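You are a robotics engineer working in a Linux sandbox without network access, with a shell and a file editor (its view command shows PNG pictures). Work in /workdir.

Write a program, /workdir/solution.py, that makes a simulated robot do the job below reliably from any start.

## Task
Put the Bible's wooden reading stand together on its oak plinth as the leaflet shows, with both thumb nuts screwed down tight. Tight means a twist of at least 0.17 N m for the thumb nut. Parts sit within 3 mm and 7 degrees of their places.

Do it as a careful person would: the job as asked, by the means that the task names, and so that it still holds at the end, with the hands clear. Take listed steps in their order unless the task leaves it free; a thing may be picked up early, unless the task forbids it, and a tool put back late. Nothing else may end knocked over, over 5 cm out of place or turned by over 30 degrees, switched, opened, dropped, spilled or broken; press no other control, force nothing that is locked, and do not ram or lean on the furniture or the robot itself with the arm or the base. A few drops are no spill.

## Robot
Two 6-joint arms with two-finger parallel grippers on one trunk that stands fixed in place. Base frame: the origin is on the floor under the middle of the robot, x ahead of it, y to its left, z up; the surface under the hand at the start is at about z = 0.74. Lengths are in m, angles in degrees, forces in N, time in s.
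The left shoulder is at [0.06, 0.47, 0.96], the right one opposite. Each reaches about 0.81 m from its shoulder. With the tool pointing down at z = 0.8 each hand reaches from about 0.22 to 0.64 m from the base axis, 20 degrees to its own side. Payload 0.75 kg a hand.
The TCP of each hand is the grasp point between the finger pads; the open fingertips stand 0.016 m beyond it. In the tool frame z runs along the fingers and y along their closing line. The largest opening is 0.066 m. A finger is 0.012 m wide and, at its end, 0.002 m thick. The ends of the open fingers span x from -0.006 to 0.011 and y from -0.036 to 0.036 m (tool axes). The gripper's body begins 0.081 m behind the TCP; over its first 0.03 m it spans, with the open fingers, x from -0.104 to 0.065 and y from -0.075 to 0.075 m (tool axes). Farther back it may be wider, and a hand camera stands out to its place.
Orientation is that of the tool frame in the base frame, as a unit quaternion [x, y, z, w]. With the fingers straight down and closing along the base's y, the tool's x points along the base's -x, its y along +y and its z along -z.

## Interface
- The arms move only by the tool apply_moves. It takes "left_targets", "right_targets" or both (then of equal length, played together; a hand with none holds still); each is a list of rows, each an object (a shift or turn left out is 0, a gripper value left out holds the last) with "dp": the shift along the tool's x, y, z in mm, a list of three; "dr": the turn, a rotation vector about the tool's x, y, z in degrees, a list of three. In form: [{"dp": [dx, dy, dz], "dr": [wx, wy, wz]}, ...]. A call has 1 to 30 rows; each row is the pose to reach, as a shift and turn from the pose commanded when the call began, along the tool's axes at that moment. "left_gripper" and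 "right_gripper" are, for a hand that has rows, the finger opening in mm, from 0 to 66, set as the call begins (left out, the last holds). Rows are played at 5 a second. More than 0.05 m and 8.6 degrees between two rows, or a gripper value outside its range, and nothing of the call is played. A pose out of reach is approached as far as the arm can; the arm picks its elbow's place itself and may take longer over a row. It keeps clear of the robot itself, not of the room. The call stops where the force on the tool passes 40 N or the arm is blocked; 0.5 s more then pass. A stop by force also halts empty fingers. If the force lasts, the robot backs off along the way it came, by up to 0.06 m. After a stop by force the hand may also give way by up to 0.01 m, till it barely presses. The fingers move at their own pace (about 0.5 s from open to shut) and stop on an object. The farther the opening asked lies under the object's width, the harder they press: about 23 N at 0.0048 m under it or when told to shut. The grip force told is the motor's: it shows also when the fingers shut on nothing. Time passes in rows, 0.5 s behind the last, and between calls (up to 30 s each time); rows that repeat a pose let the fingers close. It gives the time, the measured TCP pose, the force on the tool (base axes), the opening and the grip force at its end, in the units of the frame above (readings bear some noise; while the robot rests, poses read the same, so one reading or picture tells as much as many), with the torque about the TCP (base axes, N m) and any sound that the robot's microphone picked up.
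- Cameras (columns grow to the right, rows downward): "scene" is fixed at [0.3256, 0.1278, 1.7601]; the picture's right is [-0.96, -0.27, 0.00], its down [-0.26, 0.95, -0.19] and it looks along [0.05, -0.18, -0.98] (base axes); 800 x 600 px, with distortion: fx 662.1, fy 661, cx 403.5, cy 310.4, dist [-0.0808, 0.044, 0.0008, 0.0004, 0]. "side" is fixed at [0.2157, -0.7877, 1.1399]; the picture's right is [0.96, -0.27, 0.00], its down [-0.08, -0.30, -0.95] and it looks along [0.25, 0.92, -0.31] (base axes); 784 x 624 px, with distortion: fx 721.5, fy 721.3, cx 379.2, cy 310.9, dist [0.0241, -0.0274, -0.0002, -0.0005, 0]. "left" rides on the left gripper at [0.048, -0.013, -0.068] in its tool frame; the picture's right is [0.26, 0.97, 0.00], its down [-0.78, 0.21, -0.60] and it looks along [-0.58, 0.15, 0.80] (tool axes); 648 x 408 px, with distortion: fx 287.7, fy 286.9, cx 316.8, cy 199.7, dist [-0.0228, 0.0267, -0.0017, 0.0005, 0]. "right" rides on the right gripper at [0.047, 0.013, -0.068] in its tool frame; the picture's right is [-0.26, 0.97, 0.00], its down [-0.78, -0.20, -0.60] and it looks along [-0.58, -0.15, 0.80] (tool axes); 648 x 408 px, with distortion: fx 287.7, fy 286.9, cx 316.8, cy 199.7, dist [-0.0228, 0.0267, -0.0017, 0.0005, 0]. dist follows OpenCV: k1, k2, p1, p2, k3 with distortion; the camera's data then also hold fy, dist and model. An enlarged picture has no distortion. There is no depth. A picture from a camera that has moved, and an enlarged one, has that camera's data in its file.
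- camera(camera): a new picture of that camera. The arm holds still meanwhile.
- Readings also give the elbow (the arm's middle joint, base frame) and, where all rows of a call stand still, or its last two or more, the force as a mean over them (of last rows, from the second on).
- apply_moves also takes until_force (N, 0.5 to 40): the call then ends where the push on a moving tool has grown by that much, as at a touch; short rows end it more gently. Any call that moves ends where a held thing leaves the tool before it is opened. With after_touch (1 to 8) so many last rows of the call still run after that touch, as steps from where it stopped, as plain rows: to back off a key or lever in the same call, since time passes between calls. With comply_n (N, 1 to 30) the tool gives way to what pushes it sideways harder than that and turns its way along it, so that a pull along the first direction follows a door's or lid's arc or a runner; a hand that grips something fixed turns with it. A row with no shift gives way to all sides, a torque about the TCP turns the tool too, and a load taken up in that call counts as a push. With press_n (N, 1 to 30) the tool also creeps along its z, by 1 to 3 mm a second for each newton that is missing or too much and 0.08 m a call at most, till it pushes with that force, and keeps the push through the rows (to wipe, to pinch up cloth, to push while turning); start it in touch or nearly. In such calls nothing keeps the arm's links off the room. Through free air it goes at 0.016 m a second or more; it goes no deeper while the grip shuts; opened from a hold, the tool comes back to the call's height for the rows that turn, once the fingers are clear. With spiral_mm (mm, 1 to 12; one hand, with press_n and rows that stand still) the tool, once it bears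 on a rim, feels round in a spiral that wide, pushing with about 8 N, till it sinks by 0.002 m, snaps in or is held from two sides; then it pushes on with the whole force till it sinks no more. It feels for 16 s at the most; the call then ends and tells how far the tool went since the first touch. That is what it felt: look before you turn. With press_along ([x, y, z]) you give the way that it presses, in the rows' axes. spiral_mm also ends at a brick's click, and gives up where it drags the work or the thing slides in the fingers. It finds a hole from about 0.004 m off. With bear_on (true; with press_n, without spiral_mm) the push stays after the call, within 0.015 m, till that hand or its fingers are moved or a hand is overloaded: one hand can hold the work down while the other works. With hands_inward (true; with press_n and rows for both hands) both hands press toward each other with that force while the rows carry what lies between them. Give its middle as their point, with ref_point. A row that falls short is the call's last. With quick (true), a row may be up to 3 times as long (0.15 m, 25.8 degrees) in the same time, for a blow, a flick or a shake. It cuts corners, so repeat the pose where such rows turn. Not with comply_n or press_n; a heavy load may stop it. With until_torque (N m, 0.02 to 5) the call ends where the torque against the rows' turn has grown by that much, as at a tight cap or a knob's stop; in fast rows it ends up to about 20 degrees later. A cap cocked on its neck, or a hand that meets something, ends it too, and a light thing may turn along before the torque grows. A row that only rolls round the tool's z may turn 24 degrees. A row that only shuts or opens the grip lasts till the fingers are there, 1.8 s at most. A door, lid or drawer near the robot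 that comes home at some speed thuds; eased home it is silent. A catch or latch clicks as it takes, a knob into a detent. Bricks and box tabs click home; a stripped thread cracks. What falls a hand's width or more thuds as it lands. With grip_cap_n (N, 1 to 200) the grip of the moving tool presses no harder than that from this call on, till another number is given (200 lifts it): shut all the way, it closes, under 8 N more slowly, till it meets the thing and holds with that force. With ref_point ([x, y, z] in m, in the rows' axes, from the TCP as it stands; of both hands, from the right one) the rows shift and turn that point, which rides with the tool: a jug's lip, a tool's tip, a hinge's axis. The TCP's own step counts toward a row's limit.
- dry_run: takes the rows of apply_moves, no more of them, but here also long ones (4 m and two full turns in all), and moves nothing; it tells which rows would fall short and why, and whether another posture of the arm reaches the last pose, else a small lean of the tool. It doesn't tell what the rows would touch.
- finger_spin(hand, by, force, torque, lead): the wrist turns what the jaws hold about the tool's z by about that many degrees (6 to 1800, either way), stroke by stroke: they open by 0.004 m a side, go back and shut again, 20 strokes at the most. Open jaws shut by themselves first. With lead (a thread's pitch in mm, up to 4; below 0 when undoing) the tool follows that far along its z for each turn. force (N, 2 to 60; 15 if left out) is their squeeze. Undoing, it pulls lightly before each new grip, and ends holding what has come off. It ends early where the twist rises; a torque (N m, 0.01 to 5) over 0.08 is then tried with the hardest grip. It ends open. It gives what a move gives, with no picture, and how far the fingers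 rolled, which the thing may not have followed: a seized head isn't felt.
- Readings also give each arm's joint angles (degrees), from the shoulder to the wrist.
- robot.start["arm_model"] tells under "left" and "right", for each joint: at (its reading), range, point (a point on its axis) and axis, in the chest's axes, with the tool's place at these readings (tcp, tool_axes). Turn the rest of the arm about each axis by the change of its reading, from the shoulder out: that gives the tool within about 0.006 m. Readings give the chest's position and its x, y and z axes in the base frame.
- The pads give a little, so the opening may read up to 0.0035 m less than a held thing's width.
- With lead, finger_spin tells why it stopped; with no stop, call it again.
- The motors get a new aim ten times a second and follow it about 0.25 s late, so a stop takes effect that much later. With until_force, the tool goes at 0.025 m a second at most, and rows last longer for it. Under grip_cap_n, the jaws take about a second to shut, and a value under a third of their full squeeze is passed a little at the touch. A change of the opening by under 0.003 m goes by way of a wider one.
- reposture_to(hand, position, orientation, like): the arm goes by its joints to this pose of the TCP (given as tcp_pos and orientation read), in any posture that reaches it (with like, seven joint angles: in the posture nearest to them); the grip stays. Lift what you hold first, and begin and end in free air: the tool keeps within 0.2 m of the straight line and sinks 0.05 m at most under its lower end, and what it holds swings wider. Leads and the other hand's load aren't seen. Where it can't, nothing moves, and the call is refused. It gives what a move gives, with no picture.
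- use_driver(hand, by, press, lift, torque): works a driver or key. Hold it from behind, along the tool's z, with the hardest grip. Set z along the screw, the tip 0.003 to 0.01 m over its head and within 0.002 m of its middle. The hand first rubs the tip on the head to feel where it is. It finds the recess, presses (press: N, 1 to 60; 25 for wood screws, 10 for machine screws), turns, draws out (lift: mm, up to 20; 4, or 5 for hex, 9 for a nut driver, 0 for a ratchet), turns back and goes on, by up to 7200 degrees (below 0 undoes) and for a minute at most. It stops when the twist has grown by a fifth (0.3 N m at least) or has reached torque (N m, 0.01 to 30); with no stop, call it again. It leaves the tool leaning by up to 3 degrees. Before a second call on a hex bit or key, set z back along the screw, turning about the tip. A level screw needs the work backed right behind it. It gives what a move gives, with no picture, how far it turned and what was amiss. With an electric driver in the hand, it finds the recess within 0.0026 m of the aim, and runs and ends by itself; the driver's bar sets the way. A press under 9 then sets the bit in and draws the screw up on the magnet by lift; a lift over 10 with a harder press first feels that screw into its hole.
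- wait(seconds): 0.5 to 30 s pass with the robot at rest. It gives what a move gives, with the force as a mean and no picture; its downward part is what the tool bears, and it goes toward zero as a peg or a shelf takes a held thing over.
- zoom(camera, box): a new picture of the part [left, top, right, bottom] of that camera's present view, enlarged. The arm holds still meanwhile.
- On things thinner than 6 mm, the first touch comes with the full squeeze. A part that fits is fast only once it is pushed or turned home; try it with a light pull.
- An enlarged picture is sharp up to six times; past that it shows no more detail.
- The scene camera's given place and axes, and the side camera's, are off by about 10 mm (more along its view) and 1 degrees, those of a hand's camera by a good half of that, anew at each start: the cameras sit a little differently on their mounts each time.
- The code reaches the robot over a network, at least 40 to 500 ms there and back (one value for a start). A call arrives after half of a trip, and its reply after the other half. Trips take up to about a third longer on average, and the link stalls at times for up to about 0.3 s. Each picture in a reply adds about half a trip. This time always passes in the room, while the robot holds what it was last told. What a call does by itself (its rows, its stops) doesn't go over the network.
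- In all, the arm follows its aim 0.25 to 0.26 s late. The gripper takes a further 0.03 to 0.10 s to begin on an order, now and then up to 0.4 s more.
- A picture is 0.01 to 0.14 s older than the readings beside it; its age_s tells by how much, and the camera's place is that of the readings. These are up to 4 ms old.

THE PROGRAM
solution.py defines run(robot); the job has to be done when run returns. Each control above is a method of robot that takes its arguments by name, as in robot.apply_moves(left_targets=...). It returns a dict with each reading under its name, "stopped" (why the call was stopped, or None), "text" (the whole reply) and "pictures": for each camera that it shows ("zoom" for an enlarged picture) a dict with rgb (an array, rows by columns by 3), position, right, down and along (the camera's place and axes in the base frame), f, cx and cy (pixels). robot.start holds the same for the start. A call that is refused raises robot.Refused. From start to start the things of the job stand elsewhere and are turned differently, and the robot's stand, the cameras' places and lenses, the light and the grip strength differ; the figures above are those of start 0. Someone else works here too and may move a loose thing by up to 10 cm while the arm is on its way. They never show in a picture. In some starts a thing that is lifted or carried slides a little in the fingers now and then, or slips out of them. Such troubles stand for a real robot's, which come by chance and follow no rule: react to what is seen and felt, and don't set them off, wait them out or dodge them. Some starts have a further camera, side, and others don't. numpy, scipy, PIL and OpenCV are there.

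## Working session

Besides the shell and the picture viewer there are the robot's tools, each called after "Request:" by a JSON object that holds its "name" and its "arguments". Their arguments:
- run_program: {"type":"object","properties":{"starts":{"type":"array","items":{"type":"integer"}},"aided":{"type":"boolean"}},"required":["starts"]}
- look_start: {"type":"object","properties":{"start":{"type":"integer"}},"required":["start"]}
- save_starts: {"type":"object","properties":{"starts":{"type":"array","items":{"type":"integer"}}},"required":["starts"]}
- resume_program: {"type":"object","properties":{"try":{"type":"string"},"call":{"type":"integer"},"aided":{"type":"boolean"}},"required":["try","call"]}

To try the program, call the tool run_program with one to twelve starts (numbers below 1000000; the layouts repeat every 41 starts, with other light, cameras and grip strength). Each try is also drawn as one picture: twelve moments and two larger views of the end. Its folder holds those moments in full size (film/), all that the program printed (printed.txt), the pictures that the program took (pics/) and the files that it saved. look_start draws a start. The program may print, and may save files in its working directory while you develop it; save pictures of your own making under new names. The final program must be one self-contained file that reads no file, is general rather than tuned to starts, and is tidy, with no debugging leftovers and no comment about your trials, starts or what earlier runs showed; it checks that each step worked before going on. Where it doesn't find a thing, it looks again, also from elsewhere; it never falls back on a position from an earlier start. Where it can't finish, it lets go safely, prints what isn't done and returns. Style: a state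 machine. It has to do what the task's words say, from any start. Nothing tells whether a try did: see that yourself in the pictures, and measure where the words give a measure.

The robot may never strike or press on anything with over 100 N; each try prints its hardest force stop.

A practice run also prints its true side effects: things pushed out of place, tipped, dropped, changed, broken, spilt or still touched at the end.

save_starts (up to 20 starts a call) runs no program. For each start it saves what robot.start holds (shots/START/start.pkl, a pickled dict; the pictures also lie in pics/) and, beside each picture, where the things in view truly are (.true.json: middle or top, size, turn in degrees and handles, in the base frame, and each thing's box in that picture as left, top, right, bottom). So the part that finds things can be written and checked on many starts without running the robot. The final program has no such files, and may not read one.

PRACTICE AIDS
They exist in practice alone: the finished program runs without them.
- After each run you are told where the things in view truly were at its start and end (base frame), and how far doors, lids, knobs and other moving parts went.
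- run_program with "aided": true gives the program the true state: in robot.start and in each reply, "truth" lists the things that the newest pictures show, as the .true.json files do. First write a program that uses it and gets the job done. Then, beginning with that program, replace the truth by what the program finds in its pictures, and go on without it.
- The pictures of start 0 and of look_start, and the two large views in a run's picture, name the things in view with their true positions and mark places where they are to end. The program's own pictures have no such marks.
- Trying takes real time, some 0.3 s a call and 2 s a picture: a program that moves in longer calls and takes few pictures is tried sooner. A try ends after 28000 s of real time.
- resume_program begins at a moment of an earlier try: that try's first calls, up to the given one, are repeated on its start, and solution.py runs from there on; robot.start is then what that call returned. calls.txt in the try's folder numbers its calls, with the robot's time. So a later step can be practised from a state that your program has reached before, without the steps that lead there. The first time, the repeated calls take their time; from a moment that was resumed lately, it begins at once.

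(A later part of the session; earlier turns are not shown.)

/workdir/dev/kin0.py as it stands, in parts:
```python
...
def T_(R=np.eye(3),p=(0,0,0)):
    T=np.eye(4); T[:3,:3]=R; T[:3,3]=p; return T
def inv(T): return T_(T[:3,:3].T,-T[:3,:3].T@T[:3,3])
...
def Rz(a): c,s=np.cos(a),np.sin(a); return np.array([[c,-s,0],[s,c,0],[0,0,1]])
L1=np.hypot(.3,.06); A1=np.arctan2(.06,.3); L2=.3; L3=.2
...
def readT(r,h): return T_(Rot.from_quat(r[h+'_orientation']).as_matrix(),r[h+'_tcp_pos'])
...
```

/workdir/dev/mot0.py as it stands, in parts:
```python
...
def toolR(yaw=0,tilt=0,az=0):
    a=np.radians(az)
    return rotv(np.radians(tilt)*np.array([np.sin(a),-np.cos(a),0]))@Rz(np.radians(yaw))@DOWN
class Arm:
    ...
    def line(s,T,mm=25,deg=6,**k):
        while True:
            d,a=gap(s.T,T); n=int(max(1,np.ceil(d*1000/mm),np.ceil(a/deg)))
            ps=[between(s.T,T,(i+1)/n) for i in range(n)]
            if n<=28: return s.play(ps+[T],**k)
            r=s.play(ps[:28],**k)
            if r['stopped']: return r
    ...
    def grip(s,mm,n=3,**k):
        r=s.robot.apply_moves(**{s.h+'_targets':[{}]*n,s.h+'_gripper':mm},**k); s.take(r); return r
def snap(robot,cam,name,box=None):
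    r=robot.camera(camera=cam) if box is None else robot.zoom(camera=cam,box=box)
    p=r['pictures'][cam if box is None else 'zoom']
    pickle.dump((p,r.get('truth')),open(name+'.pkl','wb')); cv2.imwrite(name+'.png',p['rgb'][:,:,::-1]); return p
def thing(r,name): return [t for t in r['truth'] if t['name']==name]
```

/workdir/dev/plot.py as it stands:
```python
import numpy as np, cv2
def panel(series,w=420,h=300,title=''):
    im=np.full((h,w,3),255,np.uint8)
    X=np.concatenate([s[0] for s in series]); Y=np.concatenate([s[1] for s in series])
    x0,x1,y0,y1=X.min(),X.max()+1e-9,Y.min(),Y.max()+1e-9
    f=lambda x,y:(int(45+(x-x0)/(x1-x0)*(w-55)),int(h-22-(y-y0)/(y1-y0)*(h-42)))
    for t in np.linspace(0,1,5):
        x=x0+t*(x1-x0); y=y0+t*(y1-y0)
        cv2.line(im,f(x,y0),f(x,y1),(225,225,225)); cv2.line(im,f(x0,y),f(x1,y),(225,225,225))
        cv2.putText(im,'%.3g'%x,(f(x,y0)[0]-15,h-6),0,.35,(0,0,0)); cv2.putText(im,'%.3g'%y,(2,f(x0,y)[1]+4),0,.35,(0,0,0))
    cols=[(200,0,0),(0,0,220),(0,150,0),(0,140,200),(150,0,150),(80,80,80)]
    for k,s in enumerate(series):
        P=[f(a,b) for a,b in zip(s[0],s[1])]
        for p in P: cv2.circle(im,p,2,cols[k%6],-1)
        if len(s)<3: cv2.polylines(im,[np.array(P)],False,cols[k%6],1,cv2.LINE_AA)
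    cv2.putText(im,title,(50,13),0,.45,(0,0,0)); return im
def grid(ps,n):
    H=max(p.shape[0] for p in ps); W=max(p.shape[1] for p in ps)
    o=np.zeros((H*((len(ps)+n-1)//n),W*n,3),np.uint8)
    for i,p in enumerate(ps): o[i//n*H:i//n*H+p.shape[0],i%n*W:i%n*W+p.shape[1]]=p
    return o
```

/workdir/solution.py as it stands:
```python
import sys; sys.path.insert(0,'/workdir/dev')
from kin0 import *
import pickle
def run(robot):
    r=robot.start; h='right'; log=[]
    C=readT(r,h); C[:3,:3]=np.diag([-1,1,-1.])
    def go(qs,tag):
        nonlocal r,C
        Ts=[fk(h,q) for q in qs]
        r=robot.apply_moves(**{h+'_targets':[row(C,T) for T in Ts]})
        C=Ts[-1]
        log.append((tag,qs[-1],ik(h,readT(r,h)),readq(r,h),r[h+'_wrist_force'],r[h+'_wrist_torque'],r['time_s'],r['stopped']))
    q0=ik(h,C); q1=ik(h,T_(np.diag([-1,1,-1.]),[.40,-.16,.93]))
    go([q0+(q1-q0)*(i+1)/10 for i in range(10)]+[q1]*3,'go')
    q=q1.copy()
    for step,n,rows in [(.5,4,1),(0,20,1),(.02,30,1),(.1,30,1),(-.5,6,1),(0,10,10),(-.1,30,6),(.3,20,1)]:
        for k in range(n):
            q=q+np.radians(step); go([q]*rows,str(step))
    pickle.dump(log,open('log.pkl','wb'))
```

View /tmp/m.png

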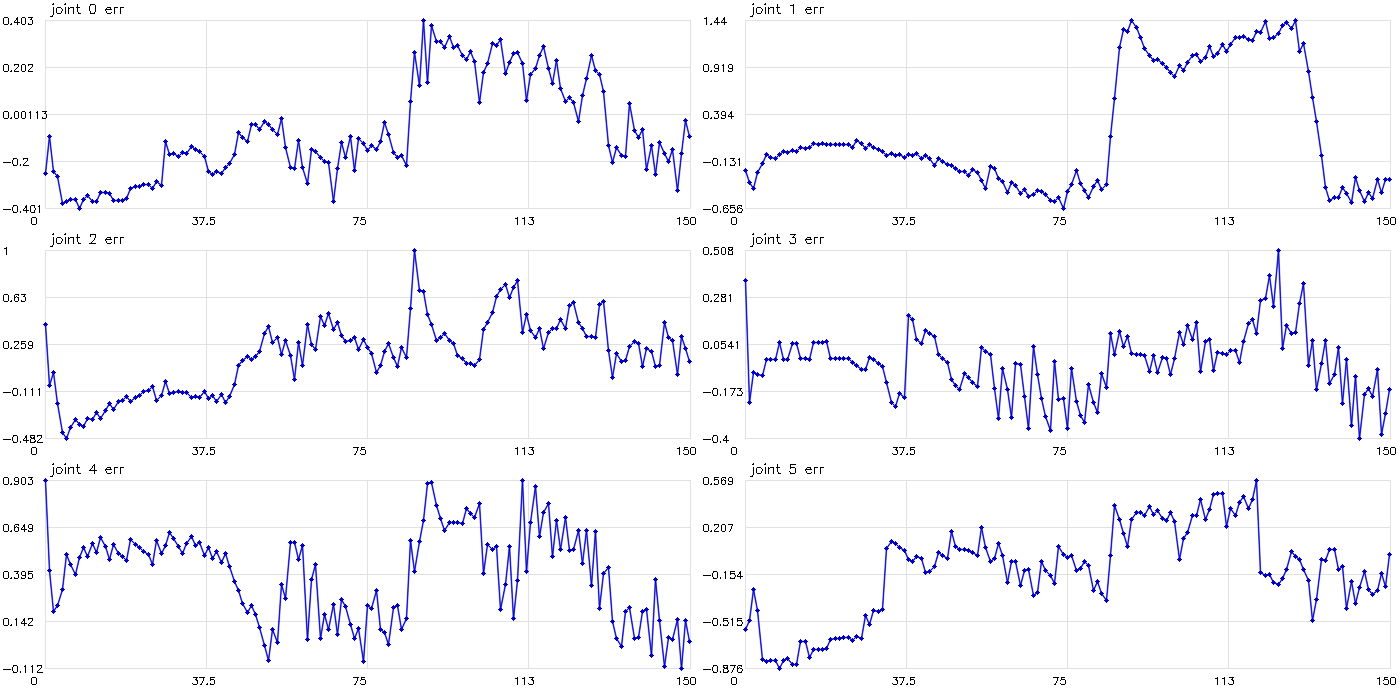

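```bash
cd /workdir; cat > dev/lay.py <<'E'
import json,glob,pickle,numpy as np
def things(s):
    seen={}
    for f in glob.glob(f'/workdir/shots/{s}/pics/*.true.json'):
        for t in json.load(open(f))['things']: seen[(t['name'],tuple(t['centre']))]=t
    return list(seen.values())
if __name__=='__main__':
  odd=set()
  for s in range(40):
    T=things(s); g=lambda n:[t for t in T if t['name']==n]
    o=f'{s:2d} '
    for n in('notched side','page peg','round rail'):
        o+=n.split()[1][0].upper()+' '+' '.join('(%.2f %.2f %d%s)'%(*t['centre'][:2],t['yaw'],'*' if n=='round rail' and t['centre'][2]<.755 else '') for t in sorted(g(n),key=lambda t:t['centre'][1]))+' '
    print(o.replace('0.','.'))
    for t in T: odd.add((t['name'],t['tilt'],tuple(t['foot_top_z']),tuple(t['size'])))
  print([o for o in sorted(odd) if o[0] in('notched side','page peg','round rail','thumb nut','ledge bar','oak plinth')])
E
python3 dev/lay.py
python3 - <<'E'
import cv2,numpy as np,json
# orthophotos of the plinth top and the side's face
im=cv2.imread('/workdir/runs/003_start0/a4.png')
src=np.float32([(158,20),(445,68),(367,503),(65,451)]); 
dst=np.float32([(120,80),(120,-80),(-120,-80),(-120,80)])
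S=5; f=lambda p:np.float32([((x+130)*S,(90-y)*S) for x,y in p])
o=cv2.warpPerspective(im,cv2.getPerspectiveTransform(src,f(dst)),(260*S,180*S),flags=cv2.INTER_CUBIC)
for x in range(-120,121,10): cv2.line(o,((x+130)*S,0),((x+130)*S,180*S),(255,0,0) if x%50 else (0,0,255),1); cv2.putText(o,str(x),((x+130)*S-12,12),0,.4,(255,255,255))
for y in range(-80,81,10): cv2.line(o,(0,(90-y)*S),(260*S,(90-y)*S),(255,0,0) if y%50 else (0,0,255),1); cv2.putText(o,str(y),(2,(90-y)*S-2),0,.4,(255,255,255))
cv2.imwrite('/tmp/m.png',o)
E
```

```text
 0 S (.54 .12 -82) (.53 .18 -82) P (.49 .24 -82) (.55 .25 -82) R (.39 .14 -101) (.34 .15 -101) (.29 .16 -101) 
 1 S (.56 .07 -90) (.56 .13 -90) P (.54 .20 -90) (.59 .20 -90) R (.36 .11 -84) (.41 .12 -84) (.46 .12 -84) 
 2 S (.60 .14 -91) (.60 .20 -91) P (.63 .26 -91) (.57 .27 -91) R (.31 .08 88*) (.39 .18 -98) (.51 .33 -174*) 
 3 S (.57 .03 -99) (.58 .09 -99) P (.62 .15 -99) (.56 .16 -99) R (.33 -.07 -69*) (.36 .07 -82) (.41 .07 -82) 
 4 S (.60 -.02 -93) (.60 .04 -93) P (.63 .10 -93) (.58 .11 -93) R (.31 .07 98*) (.46 .10 -93) (.41 .11 -93) 
 5 S (.52 .11 -104) (.54 .17 -104) P (.58 .23 -104) (.53 .24 -104) R (.33 -.06 -95*) (.35 .18 -87) (.40 .19 -87) 
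 6 S (.58 .13 -102) (.60 .19 -102) P (.64 .25 -102) (.58 .26 -102) R (.36 .22 -86) (.40 .22 -86) (.45 .23 -86) 
 7 S (.57 .05 -91) (.57 .11 -91) P (.59 .18 -91) (.54 .18 -91) R (.33 -.00 89*) (.37 .14 -90) (.47 .14 -90) 
 8 S (.58 .04 -84) (.58 .10 -84) P (.54 .17 -84) (.60 .17 -84) R (.46 .14 -104) (.41 .15 -104) (.37 .16 -104) 
 9 S (.58 .17 -97) (.59 .23 -97) P (.63 .29 -97) (.57 .30 -97) R (.34 -.05 65*) (.30 .18 -91*) (.46 .23 -65) 
10 S (.59 .10 -87) (.59 .17 -87) P (.56 .23 -87) (.61 .23 -87) R (.30 .12 90*) (.45 .19 -93) (.40 .19 -93) 
11 S (.63 .15 -88) (.62 .21 -88) P (.59 .28 -88) (.65 .28 -88) R (.42 .20 -87) (.47 .20 -87) (.52 .20 -87) 
12 S (.58 .07 -90) (.58 .13 -90) P (.55 .20 -90) (.61 .20 -90) R (.31 .13 -85) (.40 .14 -85) (.54 .29 169*) 
13 S (.59 .14 -102) (.61 .20 -102) P (.65 .25 -102) (.59 .26 -102) R (.45 .15 -112) (.36 .19 -112) (.32 .21 77*) 
14 S (.55 -.00 -80) (.54 .06 -80) P (.50 .12 -80) (.55 .12 -80) R (.31 -.35 113*) (.42 .02 -90) (.27 .02 90*) 
15 S (.57 .12 -78) (.56 .17 -78) P (.51 .23 -78) (.57 .24 -78) R (.27 -.10 -92*) (.32 .22 -61) (.36 .25 -61) 
16 S (.55 .03 -102) (.56 .09 -102) P (.60 .14 -102) (.55 .16 -102) R (.43 .07 -101) (.39 .07 -101) (.34 .09 -101) 
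17 S (.62 .07 -85) (.62 .13 -85) P (.58 .19 -85) (.64 .20 -85) R (.31 -.03 -82*) (.46 .17 -93) (.41 .17 -93) 
18 S (.62 .10 -75) (.60 .15 -75) P (.56 .21 -75) (.61 .22 -75) R (.33 .08 -83*) (.48 .13 -95) (.48 .29 -180*) 
19 S (.56 .13 -75) (.54 .18 -75) P (.50 .24 -75) (.55 .26 -75) R (.28 .16 89*) (.33 .16 -88) (.42 .17 -88) 
20 S (.56 .07 -94) (.56 .13 -94) P (.59 .19 -94) (.54 .20 -94) R (.45 .18 -105) (.27 .18 91*) (.40 .19 -105) 
21 S (.59 -.02 -90) (.59 .04 -90) P (.56 .10 -90) (.62 .10 -90) R (.32 -.04 82*) (.42 .04 -90) (.53 .20 -6*) 
22 S (.55 .09 -99) (.56 .14 -99) P (.60 .20 -99) (.54 .21 -99) R (.43 .18 -95) (.38 .18 -95) (.33 .19 -95) 
23 S (.52 .09 -93) (.52 .15 -93) P (.55 .21 -93) (.49 .22 -93) R (.29 .14 -80) (.34 .15 -80) (.39 .16 -80) 
24 S (.59 .10 -96) (.60 .16 -96) P (.63 .22 -96) (.57 .23 -96) R (.48 .15 -98) (.43 .16 -98) (.34 .20 -114*) 
25 S (.57 .01 -89) (.56 .07 -89) P (.54 .14 -89) (.59 .14 -89) R (.41 .09 -83) (.45 .09 -83) (.30 .15 89*) 
26 S (.54 .08 -90) (.54 .14 -90) P (.51 .20 -90) (.57 .20 -90) R (.28 -.01 -95*) (.32 .14 -90) (.51 .28 177*) 
27 S (.63 .07 -67) (.60 .12 -67) P (.55 .17 -67) (.60 .19 -67) R (.31 -.01 -87*) (.39 .12 -84) (.43 .13 -84) 
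28 S (.57 .17 -70) (.55 .23 -70) P (.50 .28 -70) (.56 .30 -70) R (.31 .21 -88) (.35 .27 -88) (.40 .27 -88) 
29 S (.58 .09 -91) (.58 .14 -91) P (.61 .21 -91) (.55 .21 -91) R (.32 .00 83*) (.39 .14 -89) (.43 .14 -89) 
30 S (.59 .08 -98) (.60 .14 -98) P (.64 .20 -98) (.58 .21 -98) R (.46 .10 -94) (.41 .10 -94) (.37 .11 -94) 
31 S (.58 .10 -93) (.58 .17 -93) P (.61 .23 -93) (.56 .23 -93) R (.38 .20 -90) (.42 .20 -90) (.47 .20 -90) 
32 S (.52 .18 -96) (.53 .24 -96) P (.56 .30 -96) (.51 .31 -96) R (.26 .24 90*) (.36 .27 -78) (.57 .40 -176*) 
33 S (.54 .14 -109) (.56 .20 -109) P (.60 .25 -109) (.55 .27 -109) R (.43 .21 -91) (.34 .21 -91) (.27 .24 93*) 
34 S (.57 .20 -95) (.58 .26 -95) P (.61 .32 -95) (.55 .33 -95) R (.33 .26 -89) (.38 .26 -89) (.43 .26 -89) 
35 S (.59 .13 -90) (.59 .19 -90) P (.56 .26 -90) (.62 .26 -90) R (.36 -.09 82*) (.46 -.09 -90*) (.34 .27 72*) 
36 S (.57 .19 -83) (.56 .25 -83) P (.53 .31 -83) (.58 .32 -83) R (.35 .26 -91) (.39 .26 -91) (.44 .26 -91) 
37 S (.58 .02 -90) (.58 .08 -90) P (.55 .14 -90) (.60 .14 -90) R (.28 .11 -88*) (.43 .16 -108) (.38 .18 -108) 
38 S (.62 .07 -84) (.61 .13 -84) P (.58 .19 -84) (.63 .19 -84) R (.36 .19 -79) (.41 .20 -79) (.46 .21 -79) 
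39 S (.63 .16 -92) (.63 .22 -92) P (.66 .28 -92) (.60 .28 -92) R (.48 .26 -103) (.43 .27 -103) (.39 .28 -103) 
[('ledge bar', 0, (0.74, 0.754), (0.24, 0.038, 0.014)), ('notched side', 0, (0.746, 0.886), (0.012, 0.11, 0.14)), ('oak plinth', 0, (0.74, 0.784), (0.24, 0.16, 0.044)), ('page peg', 0, (0.746, 0.804), (0.013, 0.013, 0.058)), ('round rail', 0, (0.74, 0.756), (0.212, 0.016, 0.016)), ('round rail', 0, (0.752, 0.768), (0.212, 0.016, 0.016)), ('round rail', 45, (0.737, 0.759), (0.212, 0.016, 0.016)), ('thumb nut', 0, (0.74, 0.755), (0.025, 0.025, 0.015))]
```

View /tmp/m.png

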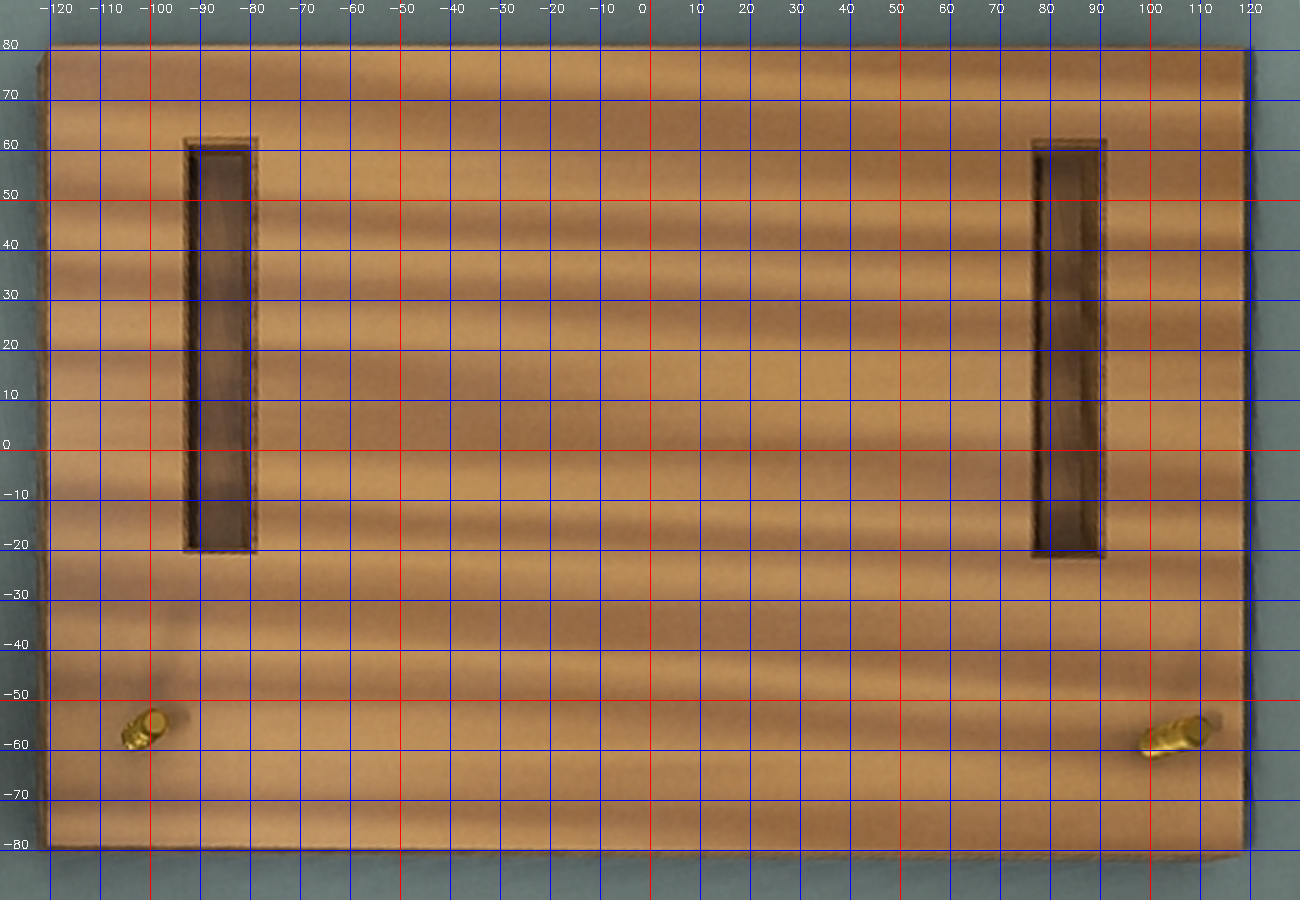

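```bash
cd /workdir
python3 - <<'E'
import sys; sys.path.insert(0,'/workdir/dev')
from plot import *
import pickle
ps=[]
for s in [2,3,7,10,13,22,28,35]:
    st=pickle.load(open(f'/workdir/shots/{s}/start.pkl','rb'))
    im=st['pictures']['scene']['rgb']
    f=np.log(cv2.GaussianBlur(im.astype(np.float32),(0,0),.8)+8)
    u=f[...,0]-f[...,1]; v=f[...,1]-f[...,2]
    H,_,_=np.histogram2d(v.ravel(),u.ravel(),bins=[400,240],range=[[-.4,1.6],[-.5,.7]])
    H=np.log1p(H*3); H=cv2.applyColorMap((H/H.max()*255).astype(np.uint8)[::-1],cv2.COLORMAP_INFERNO)
    for k in (0,.5,1): cv2.line(H,(0,int(400-(k+.4)*200)),(240,int(400-(k+.4)*200)),(90,90,90))
    for k in (0,.5): cv2.line(H,(int((k+.5)*200),0),(int((k+.5)*200),400),(90,90,90))
    ps.append(np.hstack([cv2.resize(im[:,:,::-1],(533,400),interpolation=cv2.INTER_AREA),H]))
cv2.imwrite('/tmp/m.png',grid(ps,2))
E
```

```text
(no output)
```

View /tmp/m.png

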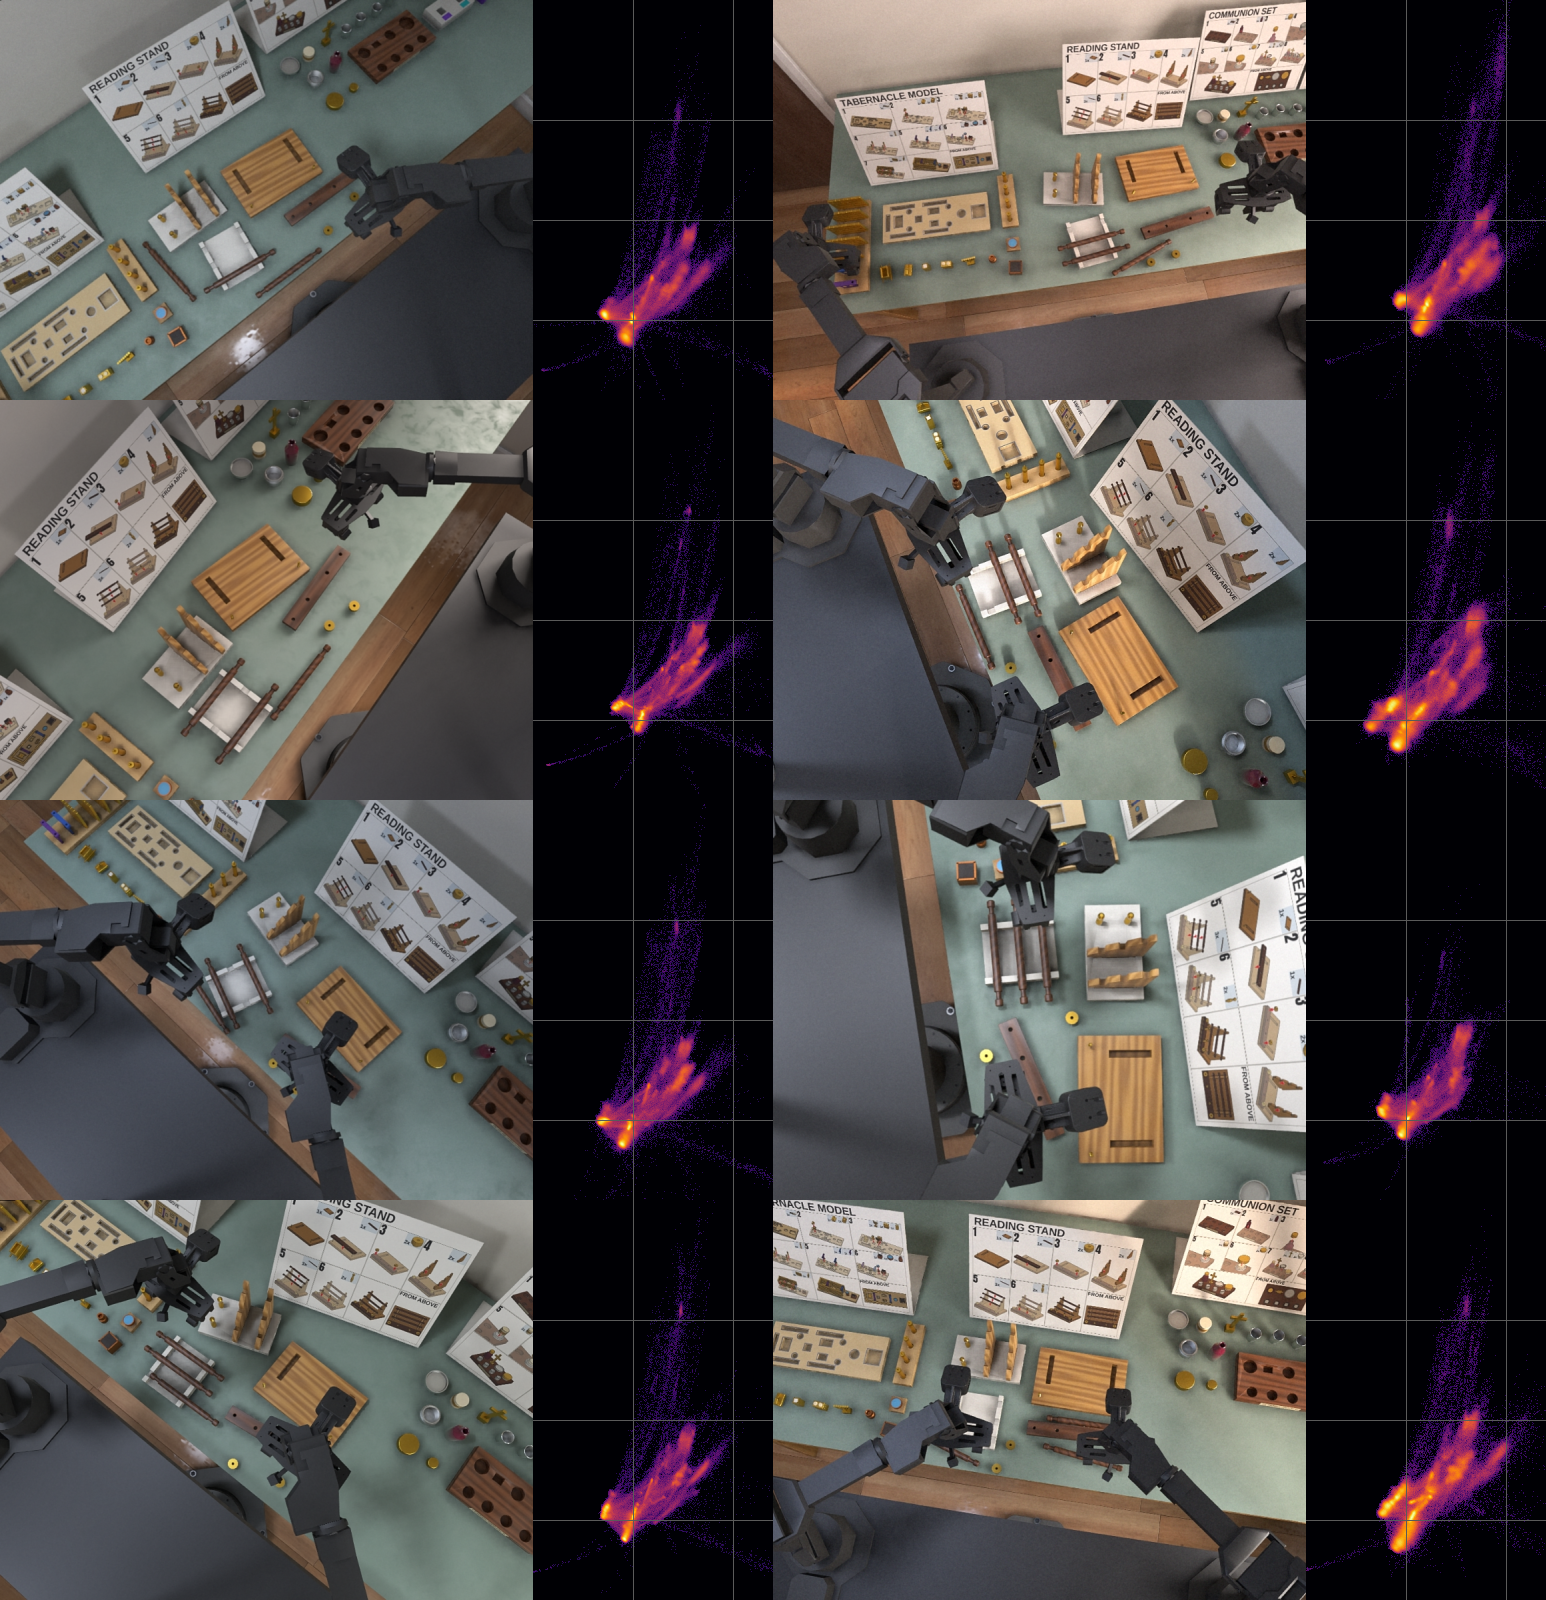

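```bash
cd /workdir; cat > dev/exp5.py <<'E'
import sys; sys.path.insert(0,'/workdir/dev')
from mot0 import *
def run(robot):
    R=Arm(robot,'right'); L=Arm(robot,'left')
    pl=thing(robot.start,'oak plinth')[0]; P=T_(Rz(np.radians(pl['yaw'])),pl['centre'][:2]+[.74])
    L.line(T_(toolR(0,0),[.3,.45,1.0]))
    R.line(T_(toolR(0,0),[.47,-.14,.82]))
    for mm in (66,50,30,14,0):
        R.grip(mm); r=robot.wait(seconds=.5); print(mm,r['right_opening'])
        snap(robot,'right','f%d'%mm)
        snap(robot,'right','z%d'%mm,[200,100,460,264])
    R.grip(66)
    R.line(T_(toolR(0,0),[.36,-.2,.9]))
    snap(robot,'side','s0',[150,150,550,470]);
    R.line(T_(toolR(90,0),[.36,-.2,.9]))
    snap(robot,'side','s1',[150,150,550,470]);
    R.line(T_(toolR(-15,0),[.36,-.2,.9]))
    snap(robot,'side','s2',[150,0,700,440]);
    R.line(T_(toolR(75,0),[.36,-.2,.9]))
    snap(robot,'side','s3',[150,0,700,440]);
E
cp dev/exp5.py solution.py
python3 - <<'E'
import sys; sys.path.insert(0,'/workdir/dev')
from plot import *
from kin0 import *
import pickle
np.set_printoptions(precision=4,suppress=True,linewidth=200)
acc={h:0 for h in('left','right')}
for s in range(40):
    st=pickle.load(open(f'/workdir/shots/{s}/start.pkl','rb'))
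    for h in acc:
        p=st['pictures'][h]; C=T_(np.array([p['right'],p['down'],p['along']]).T,p['position'])
        M=inv(readT(st,h))@C
        if s<4: print(s,h,M[:3,3],M[:3,:3].T.ravel(),p['f'],p['cx'],p['cy'],p['dist'],p['rgb'].shape)
        acc[h]=acc[h]+(p['rgb'].max(2)<75)/40
cv2.imwrite('/tmp/m.png',(np.hstack([acc['left'],acc['right']])*255).astype(np.uint8))
E
```

```text
0 left [ 0.0467 -0.0128 -0.0674] [ 0.2554  0.9669  0.0003 -0.7761  0.2052 -0.5964 -0.5766  0.1522  0.8027] 287.7 316.8 199.7 [-0.0228  0.0267 -0.0017  0.0005  0.    ] (408, 648, 3)
0 right [ 0.0478  0.0126 -0.0671] [-0.2559  0.9668  0.0004 -0.7754 -0.205  -0.5971 -0.5773 -0.1531  0.8021] 287.7 316.8 199.7 [-0.0228  0.0267 -0.0017  0.0005  0.    ] (408, 648, 3)
1 left [ 0.048  -0.0127 -0.068 ] [ 0.2565  0.9666  0.0003 -0.7758  0.2061 -0.5964 -0.5765  0.1527  0.8027] 287.7 316.8 199.7 [-0.0228  0.0267 -0.0017  0.0005  0.    ] (408, 648, 3)
1 right [ 0.0476  0.0126 -0.0672] [-0.2553  0.9669  0.0009 -0.7762 -0.2045 -0.5964 -0.5765 -0.153   0.8026] 287.7 316.8 199.7 [-0.0228  0.0267 -0.0017  0.0005  0.    ] (408, 648, 3)
2 left [ 0.0473 -0.0129 -0.0676] [ 0.2552  0.9669  0.0016 -0.7749  0.2055 -0.5978 -0.5783  0.1512  0.8017] 287.7 316.8 199.7 [-0.0228  0.0267 -0.0017  0.0005  0.    ] (408, 648, 3)
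2 right [ 0.0477  0.0127 -0.0672] [-0.2565  0.9665 -0.0001 -0.7744 -0.2055 -0.5982 -0.5783 -0.1533  0.8013] 287.7 316.8 199.7 [-0.0228  0.0267 -0.0017  0.0005  0.    ] (408, 648, 3)
3 left [ 0.0472 -0.013  -0.0677] [ 0.2573  0.9664 -0.0003 -0.7757  0.2063 -0.5965 -0.5764  0.1536  0.8026] 287.7 316.8 199.7 [-0.0228  0.0267 -0.0017  0.0005  0.    ] (408, 648, 3)
3 right [ 0.0476  0.0128 -0.0673] [-0.2559  0.9666  0.0001 -0.776  -0.2054 -0.5963 -0.5763 -0.1527  0.8029] 287.7 316.8 199.7 [-0.0228  0.0267 -0.0017  0.0005  0.    ] (408, 648, 3)
```

View /tmp/m.png

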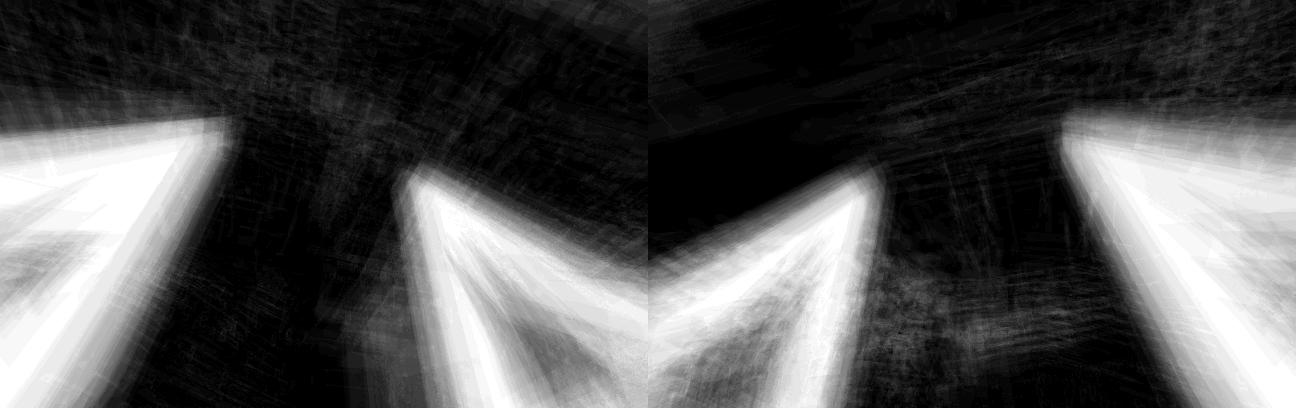

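Request:
{"name": "run_program", "arguments": {"starts": [0], "aided": true}}

```text
start 0: the program ran to its end; ended at 39 s after 31 calls; force stops 0; side effects: none; picture: runs/008_start0/film.png
truly, at the start (base frame, m): oak plinth middle [0.511, -0.111, 0.762], turned -85.0 degrees; notched side middle [0.531, 0.181, 0.816], turned -82.0 degrees; page peg middle [0.493, 0.241, 0.775], turned -82.0 degrees; notched side middle [0.539, 0.121, 0.816], turned -82.0 degrees; page peg middle [0.549, 0.249, 0.775], turned -82.0 degrees; round rail middle [0.294, 0.161, 0.76], turned -101.0 degrees; round rail middle [0.341, 0.152, 0.76], turned -101.0 degrees; round rail middle [0.388, 0.143, 0.76], turned -101.0 degrees; ledge bar middle [0.362, -0.109, 0.747], turned -92.0 degrees; thumb nut middle [0.283, -0.003, 0.747], turned 46.0 degrees; thumb nut middle [0.276, -0.184, 0.747], turned 6.0 degrees; rail cradle middle [0.341, 0.152, 0.75], turned -101.0 degrees; parts block middle [0.529, 0.185, 0.749], turned -82.0 degrees; pillar middle [0.454, 0.359, 0.786], turned -90.0 degrees; wash basin middle [0.377, 0.359, 0.757], turned -90.0 degrees; pillar middle [0.498, 0.359, 0.786], turned -90.0 degrees
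truly, at the end (base frame, m): oak plinth middle [0.511, -0.111, 0.762], turned -85.0 degrees; notched side middle [0.531, 0.181, 0.816], turned -82.0 degrees; page peg middle [0.493, 0.241, 0.775], turned -82.0 degrees; notched side middle [0.539, 0.121, 0.816], turned -82.0 degrees; page peg middle [0.549, 0.249, 0.775], turned -82.0 degrees; round rail middle [0.294, 0.161, 0.76], turned -101.0 degrees; round rail middle [0.341, 0.152, 0.76], turned -101.0 degrees; round rail middle [0.388, 0.143, 0.76], turned -101.0 degrees; ledge bar middle [0.362, -0.109, 0.747], turned -92.0 degrees; thumb nut middle [0.283, -0.003, 0.747], turned 46.0 degrees; thumb nut middle [0.276, -0.184, 0.747], turned 6.0 degrees; lampstand middle [0.34, 0.49, 0.767], turned -84.0 degrees; basin foot middle [0.34, 0.425, 0.754], turned -90.0 degrees; bronze altar middle [0.303, 0.359, 0.758], turned -97.0 degrees; wash basin middle [0.377, 0.359, 0.757], turned -90.0 degrees; bread table middle [0.34, 0.56, 0.758], turned -94.0 degrees
66 0.066
50 0.0502
30 0.03
14 0.0139
0 0.0
```

```bash
cd /workdir; d=$(ls -d runs/* | tail -1); python3 -c "
import sys; sys.path.insert(0,'dev')
from plot import *
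g=lambda im:(255*(im/255.)**.6).astype(np.uint8)
cv2.imwrite('/tmp/m.png',grid([g(cv2.imread('$d/'+n+'.png')) for n in 'f66 f50 f30 f14 z30 z0'.split()],2))
cv2.imwrite('/tmp/m2.png',grid([g(cv2.imread('$d/'+n+'.png')) for n in 's2 s3'.split()],2))"
```

```text
(no output)
```

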